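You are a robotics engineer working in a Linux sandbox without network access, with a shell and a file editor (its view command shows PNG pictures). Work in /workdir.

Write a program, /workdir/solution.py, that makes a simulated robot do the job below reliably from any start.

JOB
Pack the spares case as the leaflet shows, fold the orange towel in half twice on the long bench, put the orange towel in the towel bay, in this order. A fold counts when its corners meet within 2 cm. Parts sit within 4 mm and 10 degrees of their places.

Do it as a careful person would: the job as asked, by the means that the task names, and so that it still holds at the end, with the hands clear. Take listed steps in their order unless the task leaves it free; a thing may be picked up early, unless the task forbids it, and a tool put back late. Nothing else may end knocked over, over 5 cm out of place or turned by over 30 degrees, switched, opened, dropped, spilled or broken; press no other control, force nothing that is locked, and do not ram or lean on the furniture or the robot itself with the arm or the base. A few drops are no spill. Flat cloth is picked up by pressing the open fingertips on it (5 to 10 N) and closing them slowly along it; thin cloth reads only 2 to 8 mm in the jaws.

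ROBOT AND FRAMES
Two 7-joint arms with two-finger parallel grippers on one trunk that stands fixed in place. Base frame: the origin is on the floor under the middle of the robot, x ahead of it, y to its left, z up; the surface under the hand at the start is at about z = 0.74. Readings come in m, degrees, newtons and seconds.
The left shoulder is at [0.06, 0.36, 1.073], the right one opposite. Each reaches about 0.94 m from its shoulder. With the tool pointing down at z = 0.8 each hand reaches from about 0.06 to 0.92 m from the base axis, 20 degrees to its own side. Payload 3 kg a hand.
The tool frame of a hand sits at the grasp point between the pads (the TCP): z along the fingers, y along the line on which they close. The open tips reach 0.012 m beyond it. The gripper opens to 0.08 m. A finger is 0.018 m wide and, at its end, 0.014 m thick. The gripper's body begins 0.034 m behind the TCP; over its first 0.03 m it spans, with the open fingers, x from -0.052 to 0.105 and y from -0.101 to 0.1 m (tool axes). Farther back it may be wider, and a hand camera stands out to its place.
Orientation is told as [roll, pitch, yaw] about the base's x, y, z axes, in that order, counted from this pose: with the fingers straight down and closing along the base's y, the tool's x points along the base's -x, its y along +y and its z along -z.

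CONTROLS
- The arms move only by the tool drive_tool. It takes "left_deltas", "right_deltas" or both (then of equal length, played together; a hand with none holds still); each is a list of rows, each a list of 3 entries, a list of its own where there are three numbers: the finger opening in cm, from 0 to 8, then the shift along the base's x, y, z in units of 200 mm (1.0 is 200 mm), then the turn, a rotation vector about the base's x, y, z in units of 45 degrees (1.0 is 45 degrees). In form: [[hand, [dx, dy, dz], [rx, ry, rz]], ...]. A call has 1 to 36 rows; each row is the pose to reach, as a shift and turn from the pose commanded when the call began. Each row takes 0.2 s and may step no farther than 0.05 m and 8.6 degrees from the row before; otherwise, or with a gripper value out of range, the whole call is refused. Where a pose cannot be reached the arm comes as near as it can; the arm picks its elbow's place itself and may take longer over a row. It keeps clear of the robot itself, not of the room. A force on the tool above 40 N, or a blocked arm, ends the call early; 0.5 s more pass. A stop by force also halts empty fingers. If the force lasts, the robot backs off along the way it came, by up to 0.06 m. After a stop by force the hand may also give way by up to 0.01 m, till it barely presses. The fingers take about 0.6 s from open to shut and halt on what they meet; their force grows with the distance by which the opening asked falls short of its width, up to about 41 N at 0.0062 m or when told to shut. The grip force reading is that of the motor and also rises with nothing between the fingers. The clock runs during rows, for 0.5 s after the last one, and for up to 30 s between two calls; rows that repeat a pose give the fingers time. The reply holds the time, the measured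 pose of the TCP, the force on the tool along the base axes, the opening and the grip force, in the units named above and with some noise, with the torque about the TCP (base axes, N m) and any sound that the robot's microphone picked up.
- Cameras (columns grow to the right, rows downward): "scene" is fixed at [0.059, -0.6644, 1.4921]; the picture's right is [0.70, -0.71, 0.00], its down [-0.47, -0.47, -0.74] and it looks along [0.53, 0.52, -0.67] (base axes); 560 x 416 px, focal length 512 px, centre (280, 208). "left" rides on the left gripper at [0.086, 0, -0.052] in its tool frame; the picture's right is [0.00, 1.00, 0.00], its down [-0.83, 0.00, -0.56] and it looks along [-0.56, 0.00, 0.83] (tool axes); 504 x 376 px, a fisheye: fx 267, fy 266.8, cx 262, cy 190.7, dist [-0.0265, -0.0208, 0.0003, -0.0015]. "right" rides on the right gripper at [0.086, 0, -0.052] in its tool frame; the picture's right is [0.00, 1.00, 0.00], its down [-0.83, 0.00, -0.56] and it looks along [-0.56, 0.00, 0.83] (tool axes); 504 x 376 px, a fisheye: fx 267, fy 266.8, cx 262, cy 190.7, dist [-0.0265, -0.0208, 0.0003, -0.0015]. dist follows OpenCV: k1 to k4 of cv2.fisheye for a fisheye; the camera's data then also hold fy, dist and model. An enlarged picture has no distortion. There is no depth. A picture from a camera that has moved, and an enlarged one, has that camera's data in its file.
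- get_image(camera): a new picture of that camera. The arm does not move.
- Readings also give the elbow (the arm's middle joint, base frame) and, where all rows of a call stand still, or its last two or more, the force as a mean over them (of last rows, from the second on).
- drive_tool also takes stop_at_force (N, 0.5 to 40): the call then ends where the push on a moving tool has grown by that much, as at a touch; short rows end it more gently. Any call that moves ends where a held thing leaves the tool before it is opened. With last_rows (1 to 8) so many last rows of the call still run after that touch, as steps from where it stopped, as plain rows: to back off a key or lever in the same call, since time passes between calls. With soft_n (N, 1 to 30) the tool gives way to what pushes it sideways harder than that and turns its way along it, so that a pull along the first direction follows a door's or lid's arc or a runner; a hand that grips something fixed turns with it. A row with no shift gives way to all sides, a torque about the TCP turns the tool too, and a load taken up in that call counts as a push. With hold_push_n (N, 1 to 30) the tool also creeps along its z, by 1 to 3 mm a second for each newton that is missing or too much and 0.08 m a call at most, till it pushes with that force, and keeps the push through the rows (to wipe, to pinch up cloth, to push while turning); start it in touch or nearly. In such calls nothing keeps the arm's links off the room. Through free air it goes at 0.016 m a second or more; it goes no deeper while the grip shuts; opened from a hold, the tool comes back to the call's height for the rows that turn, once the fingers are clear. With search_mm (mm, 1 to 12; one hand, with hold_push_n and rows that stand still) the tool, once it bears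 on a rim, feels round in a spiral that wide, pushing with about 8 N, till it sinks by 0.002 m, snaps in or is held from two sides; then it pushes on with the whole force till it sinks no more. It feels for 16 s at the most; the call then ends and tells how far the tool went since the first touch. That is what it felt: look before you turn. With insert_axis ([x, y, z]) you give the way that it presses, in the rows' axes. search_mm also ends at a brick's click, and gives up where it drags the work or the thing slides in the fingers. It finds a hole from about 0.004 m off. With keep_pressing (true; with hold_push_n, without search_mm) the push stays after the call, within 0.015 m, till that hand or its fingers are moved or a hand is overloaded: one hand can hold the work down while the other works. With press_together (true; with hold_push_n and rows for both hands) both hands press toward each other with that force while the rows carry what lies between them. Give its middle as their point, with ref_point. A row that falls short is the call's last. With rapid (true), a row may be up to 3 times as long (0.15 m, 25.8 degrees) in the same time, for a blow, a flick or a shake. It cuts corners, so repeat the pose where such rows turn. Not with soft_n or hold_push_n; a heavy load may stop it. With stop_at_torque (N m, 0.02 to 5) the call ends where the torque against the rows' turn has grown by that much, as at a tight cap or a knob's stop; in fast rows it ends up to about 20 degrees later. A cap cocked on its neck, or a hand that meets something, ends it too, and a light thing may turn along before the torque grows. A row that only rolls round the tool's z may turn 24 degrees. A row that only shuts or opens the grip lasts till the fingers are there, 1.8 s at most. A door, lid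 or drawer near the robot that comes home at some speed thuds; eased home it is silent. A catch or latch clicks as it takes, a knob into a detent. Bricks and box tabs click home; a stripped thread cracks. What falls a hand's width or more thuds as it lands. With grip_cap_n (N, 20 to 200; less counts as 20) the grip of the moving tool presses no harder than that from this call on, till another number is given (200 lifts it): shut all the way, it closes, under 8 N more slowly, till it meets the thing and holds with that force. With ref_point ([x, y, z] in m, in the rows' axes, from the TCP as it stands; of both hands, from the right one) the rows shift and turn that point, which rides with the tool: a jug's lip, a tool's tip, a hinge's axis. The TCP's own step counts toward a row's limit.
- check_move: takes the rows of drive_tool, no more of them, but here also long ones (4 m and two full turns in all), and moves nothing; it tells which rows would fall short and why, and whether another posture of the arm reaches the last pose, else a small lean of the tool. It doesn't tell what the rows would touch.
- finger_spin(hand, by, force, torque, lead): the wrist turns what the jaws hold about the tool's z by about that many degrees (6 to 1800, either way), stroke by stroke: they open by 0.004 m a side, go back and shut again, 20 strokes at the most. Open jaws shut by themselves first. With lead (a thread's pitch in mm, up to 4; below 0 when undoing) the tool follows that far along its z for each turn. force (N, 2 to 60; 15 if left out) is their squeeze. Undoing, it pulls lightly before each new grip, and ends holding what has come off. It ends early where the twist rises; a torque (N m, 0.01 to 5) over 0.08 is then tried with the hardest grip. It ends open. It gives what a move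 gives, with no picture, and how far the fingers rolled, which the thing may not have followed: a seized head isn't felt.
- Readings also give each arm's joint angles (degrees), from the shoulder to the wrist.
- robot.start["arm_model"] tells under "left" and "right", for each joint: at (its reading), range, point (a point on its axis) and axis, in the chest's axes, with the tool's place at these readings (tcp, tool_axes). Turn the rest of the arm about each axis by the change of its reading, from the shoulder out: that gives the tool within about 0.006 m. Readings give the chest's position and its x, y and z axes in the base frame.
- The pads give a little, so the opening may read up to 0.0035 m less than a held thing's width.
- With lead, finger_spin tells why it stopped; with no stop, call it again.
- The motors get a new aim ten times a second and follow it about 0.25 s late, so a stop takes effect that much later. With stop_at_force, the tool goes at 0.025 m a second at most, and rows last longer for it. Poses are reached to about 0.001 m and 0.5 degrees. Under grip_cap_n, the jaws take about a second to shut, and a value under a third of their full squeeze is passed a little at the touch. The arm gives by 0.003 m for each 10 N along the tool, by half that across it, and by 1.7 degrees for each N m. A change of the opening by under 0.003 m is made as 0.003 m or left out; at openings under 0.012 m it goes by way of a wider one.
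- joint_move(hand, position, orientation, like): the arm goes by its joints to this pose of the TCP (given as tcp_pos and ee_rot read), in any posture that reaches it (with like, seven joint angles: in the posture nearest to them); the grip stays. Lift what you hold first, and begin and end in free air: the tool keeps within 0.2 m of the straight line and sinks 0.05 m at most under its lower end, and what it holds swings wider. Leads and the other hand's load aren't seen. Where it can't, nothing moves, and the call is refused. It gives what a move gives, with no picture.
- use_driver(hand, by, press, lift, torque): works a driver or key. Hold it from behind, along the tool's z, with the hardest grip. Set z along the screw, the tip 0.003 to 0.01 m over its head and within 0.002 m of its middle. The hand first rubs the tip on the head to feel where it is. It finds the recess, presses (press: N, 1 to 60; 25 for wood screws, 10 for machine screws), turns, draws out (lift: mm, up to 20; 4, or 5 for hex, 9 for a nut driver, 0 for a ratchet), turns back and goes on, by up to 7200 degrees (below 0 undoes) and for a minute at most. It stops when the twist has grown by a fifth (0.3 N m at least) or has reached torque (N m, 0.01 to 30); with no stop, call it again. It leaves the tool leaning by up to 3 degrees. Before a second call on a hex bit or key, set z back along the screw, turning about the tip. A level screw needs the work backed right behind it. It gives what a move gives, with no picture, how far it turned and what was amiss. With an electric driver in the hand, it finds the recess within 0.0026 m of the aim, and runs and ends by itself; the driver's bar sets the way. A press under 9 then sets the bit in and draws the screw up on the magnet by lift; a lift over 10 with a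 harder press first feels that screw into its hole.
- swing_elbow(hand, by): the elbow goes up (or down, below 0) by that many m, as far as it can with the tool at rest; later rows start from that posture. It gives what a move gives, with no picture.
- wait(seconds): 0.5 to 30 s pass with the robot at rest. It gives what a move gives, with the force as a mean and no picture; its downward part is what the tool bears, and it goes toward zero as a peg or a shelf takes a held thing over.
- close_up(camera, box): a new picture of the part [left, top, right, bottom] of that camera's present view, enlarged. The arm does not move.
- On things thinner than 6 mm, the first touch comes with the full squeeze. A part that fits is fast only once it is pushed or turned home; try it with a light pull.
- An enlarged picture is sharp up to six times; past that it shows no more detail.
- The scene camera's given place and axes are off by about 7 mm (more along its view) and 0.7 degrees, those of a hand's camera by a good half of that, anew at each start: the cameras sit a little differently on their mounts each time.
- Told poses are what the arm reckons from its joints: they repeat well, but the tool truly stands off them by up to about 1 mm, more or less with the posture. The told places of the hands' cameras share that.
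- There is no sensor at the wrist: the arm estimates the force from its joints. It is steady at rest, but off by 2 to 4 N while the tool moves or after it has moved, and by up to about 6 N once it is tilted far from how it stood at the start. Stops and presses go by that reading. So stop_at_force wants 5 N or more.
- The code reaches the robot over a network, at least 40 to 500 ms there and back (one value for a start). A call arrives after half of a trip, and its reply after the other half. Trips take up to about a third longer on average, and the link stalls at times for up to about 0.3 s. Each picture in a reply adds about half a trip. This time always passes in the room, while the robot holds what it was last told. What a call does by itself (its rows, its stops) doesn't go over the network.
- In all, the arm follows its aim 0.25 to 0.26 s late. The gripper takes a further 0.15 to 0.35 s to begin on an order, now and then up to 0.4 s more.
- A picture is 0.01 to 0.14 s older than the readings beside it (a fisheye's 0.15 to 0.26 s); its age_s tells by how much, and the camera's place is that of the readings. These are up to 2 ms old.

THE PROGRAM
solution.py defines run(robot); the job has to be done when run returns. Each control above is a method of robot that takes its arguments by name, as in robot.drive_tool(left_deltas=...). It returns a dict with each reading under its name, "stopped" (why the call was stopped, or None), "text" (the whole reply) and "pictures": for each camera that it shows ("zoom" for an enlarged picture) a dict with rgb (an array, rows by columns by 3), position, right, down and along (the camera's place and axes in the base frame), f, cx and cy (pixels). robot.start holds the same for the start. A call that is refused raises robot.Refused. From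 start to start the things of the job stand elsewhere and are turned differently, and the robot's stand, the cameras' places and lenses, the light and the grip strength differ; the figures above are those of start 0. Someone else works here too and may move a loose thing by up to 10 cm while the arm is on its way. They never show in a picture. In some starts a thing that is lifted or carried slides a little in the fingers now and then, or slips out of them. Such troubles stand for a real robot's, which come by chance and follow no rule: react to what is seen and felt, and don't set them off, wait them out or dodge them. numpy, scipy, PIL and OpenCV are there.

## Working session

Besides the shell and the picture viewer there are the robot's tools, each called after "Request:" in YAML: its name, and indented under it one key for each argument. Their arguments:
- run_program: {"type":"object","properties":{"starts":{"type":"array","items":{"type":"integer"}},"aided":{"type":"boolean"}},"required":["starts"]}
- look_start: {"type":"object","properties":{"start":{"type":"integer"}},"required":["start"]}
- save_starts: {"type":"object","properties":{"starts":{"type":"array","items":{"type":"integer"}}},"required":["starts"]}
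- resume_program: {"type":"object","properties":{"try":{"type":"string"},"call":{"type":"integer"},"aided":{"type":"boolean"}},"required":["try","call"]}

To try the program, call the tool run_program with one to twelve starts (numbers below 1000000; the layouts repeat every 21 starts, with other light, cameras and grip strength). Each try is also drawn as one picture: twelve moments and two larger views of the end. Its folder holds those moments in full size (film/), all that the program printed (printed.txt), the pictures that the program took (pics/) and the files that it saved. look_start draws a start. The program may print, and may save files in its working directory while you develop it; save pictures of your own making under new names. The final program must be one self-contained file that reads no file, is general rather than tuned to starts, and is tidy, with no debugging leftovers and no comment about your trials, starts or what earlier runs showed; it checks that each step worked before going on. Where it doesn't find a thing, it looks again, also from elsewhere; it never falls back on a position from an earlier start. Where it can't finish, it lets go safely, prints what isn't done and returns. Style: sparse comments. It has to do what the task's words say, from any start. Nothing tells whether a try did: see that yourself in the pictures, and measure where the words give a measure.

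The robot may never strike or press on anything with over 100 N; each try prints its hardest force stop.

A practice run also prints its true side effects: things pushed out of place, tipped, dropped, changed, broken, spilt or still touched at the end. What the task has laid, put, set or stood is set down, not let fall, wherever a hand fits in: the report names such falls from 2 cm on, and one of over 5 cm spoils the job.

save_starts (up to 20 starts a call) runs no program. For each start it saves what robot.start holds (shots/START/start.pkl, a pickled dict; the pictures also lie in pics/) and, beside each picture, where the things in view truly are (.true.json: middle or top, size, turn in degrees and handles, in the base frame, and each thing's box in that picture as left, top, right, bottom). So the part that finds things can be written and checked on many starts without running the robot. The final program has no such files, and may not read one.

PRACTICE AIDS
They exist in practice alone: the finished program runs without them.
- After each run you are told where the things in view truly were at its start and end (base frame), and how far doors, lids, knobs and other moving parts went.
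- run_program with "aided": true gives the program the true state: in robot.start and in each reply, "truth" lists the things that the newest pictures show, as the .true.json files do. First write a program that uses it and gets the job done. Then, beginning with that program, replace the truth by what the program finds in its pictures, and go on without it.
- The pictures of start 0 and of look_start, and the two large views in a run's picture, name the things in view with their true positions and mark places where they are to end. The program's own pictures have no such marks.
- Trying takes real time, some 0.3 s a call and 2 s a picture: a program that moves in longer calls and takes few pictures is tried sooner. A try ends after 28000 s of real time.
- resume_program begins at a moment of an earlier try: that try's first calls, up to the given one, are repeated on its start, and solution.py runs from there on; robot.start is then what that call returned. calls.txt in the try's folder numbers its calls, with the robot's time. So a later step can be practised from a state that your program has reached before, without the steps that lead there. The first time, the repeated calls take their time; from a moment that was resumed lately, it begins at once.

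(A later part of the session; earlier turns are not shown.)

```bash
cd /workdir && wc -l src/*.py && cat src/00_core.py
```

```text
  411 src/00_core.py
   87 src/10_edges.py
   40 src/12_colours.py
   57 src/15_calibrate.py
  200 src/20_shapes.py
   61 src/30_site.py
  177 src/35_survey.py
  114 src/40_finding.py
  125 src/60_cloth.py
  375 src/70_towel.py
 1647 total
"""Pack the spares case, fold the orange towel twice and lay it in the towel bay."""
import itertools

import cv2
import numpy as np
from scipy import ndimage
from scipy.optimize import least_squares, minimize
from scipy.spatial.transform import Rotation

BENCH = 0.74
UP = np.array([0.0, 0.0, 1.0])
DOWNWARD = np.diag([-1.0, 1.0, -1.0])
SIDE = {"left": 1, "right": -1}
OTHER = {"left": "right", "right": "left"}
SHOULDER = {hand: np.array([0.06, 0.36 * side, 1.073]) for hand, side in SIDE.items()}
LENS, SIGHT = np.array([0.086, 0.0, -0.052]), np.array([-0.56, 0.0, 0.83])
TIP = 0.012
SAFE = 0.9


class Trouble(Exception):
    """A step did not come off."""


# ---------------------------------------------------------------- geometry

def unit(v):
    v = np.asarray(v, float)
    return v / (np.linalg.norm(v, axis=-1, keepdims=True) + 1e-12)


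def norm(v):
    return np.linalg.norm(v, axis=-1)


def wrap(degrees):
    return (degrees + 180.0) % 360.0 - 180.0


def turn(vector):
    return Rotation.from_rotvec(vector).as_matrix()


def spin(degrees):
    c, s = np.cos(np.radians(degrees)), np.sin(np.radians(degrees))
    return np.array([[c, -s, 0], [s, c, 0], [0, 0, 1.0]])


def lean(degrees):
    c, s = np.cos(np.radians(degrees)), np.sin(np.radians(degrees))
    return np.array([[c, 0, s], [0, 1.0, 0], [-s, 0, c]])


def tool(yaw, pitch=0.0):
    """Tool axes; a positive pitch raises the camera's side."""
    return spin(yaw) @ lean(pitch) @ DOWNWARD


def heading(v):
    return np.degrees(np.arctan2(v[1], v[0]))


def bearing(degrees):
    return spin(degrees)[:, 0]


def at(xy, z):
    return np.array([xy[0], xy[1], z], float)


def angle(a, b):
    return np.degrees(np.arccos(np.clip(np.sum(unit(a) * unit(b), -1), -1, 1)))


def swing(a, b):
    """The rotation vector of the shortest turn from direction a to b."""
    axis = np.cross(a, b)
    if norm(axis) < 1e-9:
        axis = np.cross(a, [0.6, 0.8, 0.0])
    return unit(axis) * np.radians(angle(a, b))


def turn_between(Ra, Rb):
    return Rotation.from_matrix(Rb @ Ra.T).as_rotvec()


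def yaw_and_tilt(R):
    tilt = swing(-UP, R[:, 2])
    return heading(-(turn(-tilt) @ R)[:, 0]), tilt


# ---------------------------------------------------------------- pictures

class View:
    """A picture with the place of its camera."""

    def __init__(self, data, mount=np.zeros(6)):
        self.data = data
        self.rgb = np.ascontiguousarray(data["rgb"])
        self.shape = self.rgb.shape[:2]
        self.focal = np.array([data["f"], data.get("fy", data["f"])], float)
        self.centre = np.array([data["cx"], data["cy"]], float) - 0.5
        self.dist = data["dist"] if data.get("model") == "fisheye" else None
        u, _, vt = np.linalg.svd(np.array([data["right"], data["down"], data["along"]], float).T)
        self.told = np.array(data["position"], float), u @ vt
        self.hidden = np.zeros(self.shape, bool)
        self.maps = {}
        self.remount(mount)

    def remount(self, mount):
        position, axes = self.told
        self.eye = position + axes @ mount[:3]
        self.axes = axes @ turn(mount[3:])

    def project(self, points):
        c = (np.asarray(points) - self.eye) @ self.axes
        if self.dist is None:
            return self.centre + self.focal * c[..., :2] / np.maximum(c[..., 2:], 1e-3)
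        r = np.hypot(c[..., 0], c[..., 1]) + 1e-12
        t = np.minimum(np.arctan2(r, c[..., 2]), 1.4)
        bent = t * (1 + sum(k * t ** (2 * i + 2) for i, k in enumerate(self.dist)))
        return self.centre + self.focal * c[..., :2] * (bent / r)[..., None]

    def on_plane(self, z):
        """For an enlarged picture: the points at a height that its pixels show."""
        u, v = np.meshgrid(np.arange(self.shape[1]), np.arange(self.shape[0]))
        rays = np.dstack([(np.dstack([u, v]) - self.centre) / self.focal, np.ones(self.shape)]) @ self.axes.T
        return self.eye + rays * (z - self.eye[2]) / np.minimum(rays[..., 2:], -0.05)

    def inside(self, pixels, border=0):
        return ((pixels >= border) & (pixels <= np.array(self.shape[::-1]) - 1 - border)).all(-1)

    def sample(self, image, pixels):
        flat = np.float32(pixels).reshape(-1, pixels.shape[-2], 2)
        got = cv2.remap(image, flat, None, cv2.INTER_LINEAR)
        return got.reshape(pixels.shape[:-1] + image.shape[2:])

    def colour(self):
        if "colour" not in self.maps:
            self.maps["colour"] = cv2.GaussianBlur(np.float32(self.rgb), (0, 0), 0.8) / 255
        return self.maps["colour"]

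    def tone(self):
        """Log ratios of red and of blue to green, and log brightness."""
        if "tone" not in self.maps:
            r, g, b = cv2.split(np.log(self.colour() + 0.02))
            self.maps["tone"] = cv2.merge([r - g, b - g, (r + g + b) / 3])
        return self.maps["tone"]

    def cover(self, *hulls):
        """The pixels within the convex hulls of sets of points."""
        mask = np.zeros(self.shape, np.uint8)
        for points in hulls:
            if ((points - self.eye) @ self.axes[:, 2]).min() > 0.005:
                cv2.fillConvexPoly(mask, cv2.convexHull(np.int32(self.project(points).clip(-9e3, 9e3))), 1)
        return mask > 0

    def sees(self, pixels, border=2):
        return self.inside(pixels, border) & (self.sample(self.hidden.view(np.uint8), pixels) == 0)


# ---------------------------------------------------------------- the arms

def box_corners(low, high):
    return np.array(list(itertools.product(*zip(low, high))))


def hand_boxes(opening):
    """The gripper as boxes (low corner, high corner) in the tool frame; the four of the fingers come first."""
    g = opening / 2
    return np.array([
        [[-0.009, g, -0.012], [0.009, g + 0.0155, TIP]],
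        [[-0.009, -g - 0.0155, -0.012], [0.009, -g, TIP]],
        [[-0.011, g + 0.004, -0.036], [0.011, g + 0.027, -0.010]],
        [[-0.011, -g - 0.027, -0.036], [0.011, -g - 0.004, -0.010]],
        [[-0.021, -0.103, -0.070], [0.021, 0.103, -0.034]],
        [[-0.032, -0.105, -0.130], [0.032, 0.105, -0.065]],
        [[-0.052, -0.018, -0.086], [-0.020, 0.018, -0.044]],
        [[0.076, -0.016, -0.087], [0.101, 0.016, -0.054]],
        [[0.076, -0.016, -0.087], [0.113, 0.016, -0.068]],
        [[0.020, -0.008, -0.102], [0.085, 0.008, -0.070]],
        [[-0.050, -0.050, -0.290], [0.050, 0.050, -0.110]],
        [[-0.066, -0.090, -0.160], [0.066, 0.090, -0.115]],
    ])


def hand_gaps(p, R, opening, points):
    """For stacks of poses: how far each box of the hand is from the nearest of some points."""
    points = points[norm(points - p.mean(0)) < 0.32 + norm(p - p.mean(0)).max()]
    boxes = hand_boxes(opening)
    if not len(points):
        return np.ones((len(p), len(boxes)))
    local = np.float32((points - p[:, None]) @ R)
    gaps = []
    for low, high in np.float32(boxes):
        x, y, z = (np.maximum(low[k] - local[..., k], local[..., k] - high[k]) for k in range(3))
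        outside = np.sqrt(np.maximum(x, 0) ** 2 + np.maximum(y, 0) ** 2 + np.maximum(z, 0) ** 2)
        gaps.append((outside + np.minimum(np.maximum(np.maximum(x, y), z), 0)).min(1))
    return np.array(gaps).T


def hide_hand(view):
    p, R = view.tool
    g = view.opening / 2
    pad = box_corners([-0.0095, g - 0.0007, -0.007], [0.0095, g + 0.0157, TIP])
    link = np.r_[box_corners([-0.01, g + 0.007, -0.007], [0.01, g + 0.017, -0.005]),
                 box_corners([-0.012, g + 0.017, -0.026], [0.012, g + 0.028, -0.021])]
    root = box_corners([-0.012, g + 0.011, -0.04], [0.012, g + 0.028, -0.021])
    body = [box_corners([-0.025, y, -0.06], [0.024, y + 0.03, -0.033]) for y in np.arange(-0.105, 0.1, 0.03)]
    pieces = [piece * [1, side, 1] for piece in (pad, link, root) for side in (1, -1)] + body
    view.hidden = view.cover(*[piece @ R.T + p for piece in pieces])


def posture(hand, p, R):
    """Wrist, elbow and joints 5 to 7 of an arm with its elbow up, for stacks of tool poses."""
    shoulder = SHOULDER[hand]
    upper, fore = 0.3266, 0.3928
    z = R[..., 2]
    flange = p - 0.207 * z
    out = unit((flange - shoulder) * [1, 1, 0])
    offset = unit(np.cross(z, np.cross(out, UP)))
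    for _ in range(8):
        wrist = flange - 0.088 * offset
        span = norm(wrist - shoulder)
        line = unit(wrist - shoulder)
        across = unit(np.cross(UP, line))
        over = np.cross(line, across)
        s = np.clip(span, 0.1, upper + fore - 1e-3)
        a = np.arccos((upper ** 2 + s ** 2 - fore ** 2) / (2 * upper * s))[..., None]
        b = np.arccos((fore ** 2 + s ** 2 - upper ** 2) / (2 * fore * s))[..., None] + 0.2116
        forearm = np.cos(b) * line - np.sin(b) * over
        offset = unit(offset + unit(forearm - np.sum(forearm * z, -1, keepdims=True) * z))
    elbow = shoulder + upper * (np.cos(a) * line + np.sin(a) * over)
    hinge = np.cross(offset, z)
    q7 = np.degrees(np.arctan2(np.sum(offset * R[..., 1], -1), -np.sum(offset * R[..., 0], -1)))
    return wrist, elbow, span, angle(hinge, across), angle(forearm, z), wrap(SIDE[hand] * -q7 + 45) - 45


def strain(hand, p, R):
    """How awkward tool poses are for an arm: 0 is easy, 1 and more is out of reach."""
    _, _, span, q5, q6, q7 = posture(hand, p, R)
    return np.max([(span - 0.62) / 0.09, (0.4 - span) / 0.1, (q5 - 45) / 70, (25 - q6) / 35, (q6 - 115) / 40,
                   (np.abs(q7 + 45) - 115) / 42, 0 * span], axis=0)


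def arms_apart(left, right):
    """The room between the forearms and wrists of the two arms at their tool poses."""
    t = np.linspace(0, 1, 7)[:, None]
    links = []
    for hand, (p, R) in zip(SIDE, (left, right)):
        wrist, elbow = posture(hand, p, R)[:2]
        links.append(np.r_[elbow + t * (wrist - elbow), p - (0.14 + 0.12 * t) * R[:, 2]])
    return norm(links[0][:, None] - links[1]).min() - 0.11


def leaning(hand, p, R, degrees):
    """Tool axes with the fingers leaning away from the shoulder, which stretches the reach."""
    axis = np.cross(unit((p - SHOULDER[hand]) * [1, 1, 0]), UP)
    return turn(np.radians(degrees) * axis) @ R


def eased(hand, p, R, limit=0.7):
    """The tool's axes, leaning no more than the reach calls for."""
    leans = np.array(sorted(range(-24, 40, 3), key=abs))
    options = leaning(hand, p, R, leans[:, None])
    load = strain(hand, np.tile(p, (len(options), 1)), options)
    return options[np.argmin(np.maximum(load, limit) + 0.003 * np.abs(leans))]


def viewpoint(hand, eye, target, yaw):
    """The easiest tool pose, turned little from a yaw, with the camera at an eye and facing a target; and its cost."""
    yaws = np.arange(0, 360, 15)
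    R = np.array([turn(swing(tool(y) @ SIGHT, target - eye)) @ tool(y) for y in yaws])
    p = eye - R @ LENS
    cost = np.maximum(strain(hand, p, R), 0.5) + 0.001 * np.abs(wrap(yaws - yaw)) + 0.004 * angle(R[..., 2], -UP)
    return (p[cost.argmin()], R[cost.argmin()]), cost.min()


def route(hand, start, end, t):
    """Poses at the fractions t of the way between two, turning so that the wrist stays within its range."""
    (yaw0, tilt0), (yaw1, tilt1) = yaw_and_tilt(start[1]), yaw_and_tilt(end[1])
    middle0, middle1 = (heading(p - SHOULDER[hand]) - 45 * SIDE[hand] for p in (start[0], end[0]))
    sweep = wrap(yaw1 - middle1) - wrap(yaw0 - middle0) + wrap(middle1 - middle0)
    if abs(sweep) > 335:
        sweep = wrap(sweep)
    t = np.asarray(t)[:, None]
    R = turn(tilt0 + t * (tilt1 - tilt0)) @ turn(np.radians(yaw0 + t * sweep) * UP) @ DOWNWARD
    return start[0] + t * (end[0] - start[0]), R


def rows_needed(hand, start, end):
    _, R = route(hand, start, end, np.linspace(0, 1, 13))
    turning = np.degrees(norm(Rotation.from_matrix(R[1:] @ R[:-1].transpose(0, 2, 1)).as_rotvec())).max() * 12
    return max(norm(end[0] - start[0]) / 0.048, turning / 8.2)


class Rig:
    """The robot's controls in terms of poses in the base frame."""

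    def __init__(self, robot):
        self.robot = robot
        self.now = robot.start
        self.asked = {hand: 0.08 for hand in SIDE}
        self.mount = {hand: np.zeros(6) for hand in SIDE}
        self.lens = {}
        for hand in SIDE:
            data = robot.start["pictures"][hand]
            p, R = self.pose(hand)
            local = {key: R.T @ data[key] for key in ("right", "down", "along")}
            self.lens[hand] = View({**data, **local, "position": R.T @ (data["position"] - p)})

    def pose(self, hand):
        R = Rotation.from_euler("xyz", self.now[hand + "_ee_rot"], degrees=True).as_matrix() @ DOWNWARD
        return np.array(self.now[hand + "_tcp_pos"], float), R

    def opening(self, hand):
        return self.now[hand + "_opening"]

    def wait(self, seconds):
        self.now = self.robot.wait(seconds=seconds)

    def drive(self, rows, **options):
        """Play rows of (position, axes, opening) for one or both hands; returns why they were stopped, if they were."""
        count = len(next(iter(rows.values())))
        for first in range(0, count, 36):
            deltas = {}
            for hand, poses in rows.items():
                p0, R0 = poses[first - 1][:2] if first else self.pose(hand)
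                deltas[hand + "_deltas"] = [
                    [float(np.clip(g * 100, 0, 8)), ((p - p0) / 0.2).tolist(),
                     (np.degrees(turn_between(R0, R)) / 45).tolist()] for p, R, g in poses[first:first + 36]]
                self.asked[hand] = poses[first:first + 36][-1][2]
            self.now = self.robot.drive_tool(**deltas, **options)
            if self.now["stopped"] or "out of reach" in self.now["text"]:
                return self.now["stopped"] or "out of reach"
        return None

    def move_both(self, stops, grip=None, pace=1.0, rest=0, **options):
        """Move hands through as many stops each, in step."""
        rows = {hand: [] for hand in stops}
        paths = [[self.pose(hand), *stops[hand]] for hand in stops]
        for legs in zip(*[list(zip(path, path[1:])) for path in paths]):
            count = int(max(rows_needed(hand, *leg) for hand, leg in zip(stops, legs)) / pace) + 1
            for hand, leg in zip(stops, legs):
                g = self.asked[hand] if grip is None else grip
                rows[hand] += [(p, R, g) for p, R in zip(*route(hand, *leg, np.arange(1, count + 1) / count))]
        return self.drive({hand: poses + poses[-1:] * rest for hand, poses in rows.items()}, **options)

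    def move(self, hand, *stops, **options):
        return self.move_both({hand: stops}, **options)

    def go(self, stops, **options):
        """Like move_both, for free air: a move that is cut short is an error."""
        stopped = self.move_both(stops, **options)
        if stopped:
            raise Trouble(f"a move was cut short ({stopped})")

    def over(self, hand, height=SAFE):
        p, R = self.pose(hand)
        return at(p, max(p[2], height)), R

    def park(self, *hands):
        """Take empty hands up and out to their sides, with the elbows up."""
        homes = {hand: (np.array([0.47, 0.5 * SIDE[hand], 1.03]), tool(-25 * SIDE[hand])) for hand in hands}
        away = [hand for hand in hands if self.miss(hand, *homes[hand]) > 0.02]
        if away and self.move_both({hand: [self.over(hand), homes[hand]] for hand in away}):
            for hand in away:
                self.move(hand, self.over(hand))
                self.move(hand, homes[hand])
        for hand in away:
            like = self.robot.start[hand + "_joint angles"]
            bent = np.abs(np.subtract(self.now[hand + "_joint angles"], like))[[0, 2, 4]].max() > 65
            if bent or self.miss(hand, *homes[hand]) > 0.02:
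                try:
                    self.now = self.robot.joint_move(hand=hand, position=homes[hand][0].tolist(),
                                                     orientation=[0, 0, -25 * SIDE[hand]], like=list(like))
                except self.robot.Refused as refusal:
                    raise Trouble(f"the {hand} arm cannot be parked ({refusal})")

    def set_grip(self, hands, openings, **options):
        return self.drive({hand: [(*self.pose(hand), g) for g in openings] for hand in hands}, **options)

    def miss(self, hand, p, R):
        """How far the hand is from a pose, in m, with a degree counted as a millimetre."""
        p0, R0 = self.pose(hand)
        return max(norm(p - p0), np.degrees(norm(turn_between(R0, R))) / 1000)

    def face(self, hand, eye, target, yaw=None):
        """Bring an empty hand's camera to an eye, or as near as the arm reaches."""
        pose, _ = viewpoint(hand, eye, target, yaw_and_tilt(self.pose(hand)[1])[0] if yaw is None else yaw)
        stopped = self.move(hand, self.over(hand), pose, grip=0.08, rest=2)
        if stopped == "out of reach":
            self.wait(0.5)
        elif stopped:
            raise Trouble(f"a move was cut short ({stopped})")

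    def look(self, hand, centre=None, radius=None):
        """A picture from a hand's camera: the whole of it, or enlarged about a point."""
        p, R = self.pose(hand)
        if centre is None:
            data = self.robot.get_image(camera=hand)["pictures"][hand]
        else:
            lens = self.lens[hand]
            local = R.T @ (centre - p)
            half = int(np.clip(lens.focal[0] * np.arctan(radius / norm(local - lens.eye)), 42, 150))
            u, v = np.clip(lens.project(local), half, np.array(lens.shape[::-1]) - half).astype(int).tolist()
            data = self.robot.close_up(camera=hand, box=[u - half, v - half, u + half, v + half])["pictures"]["zoom"]
        view = View(data, self.mount[hand])
        view.hand, view.tool, view.opening = hand, (p, R), self.opening(hand)
        hide_hand(view)
        return view
```

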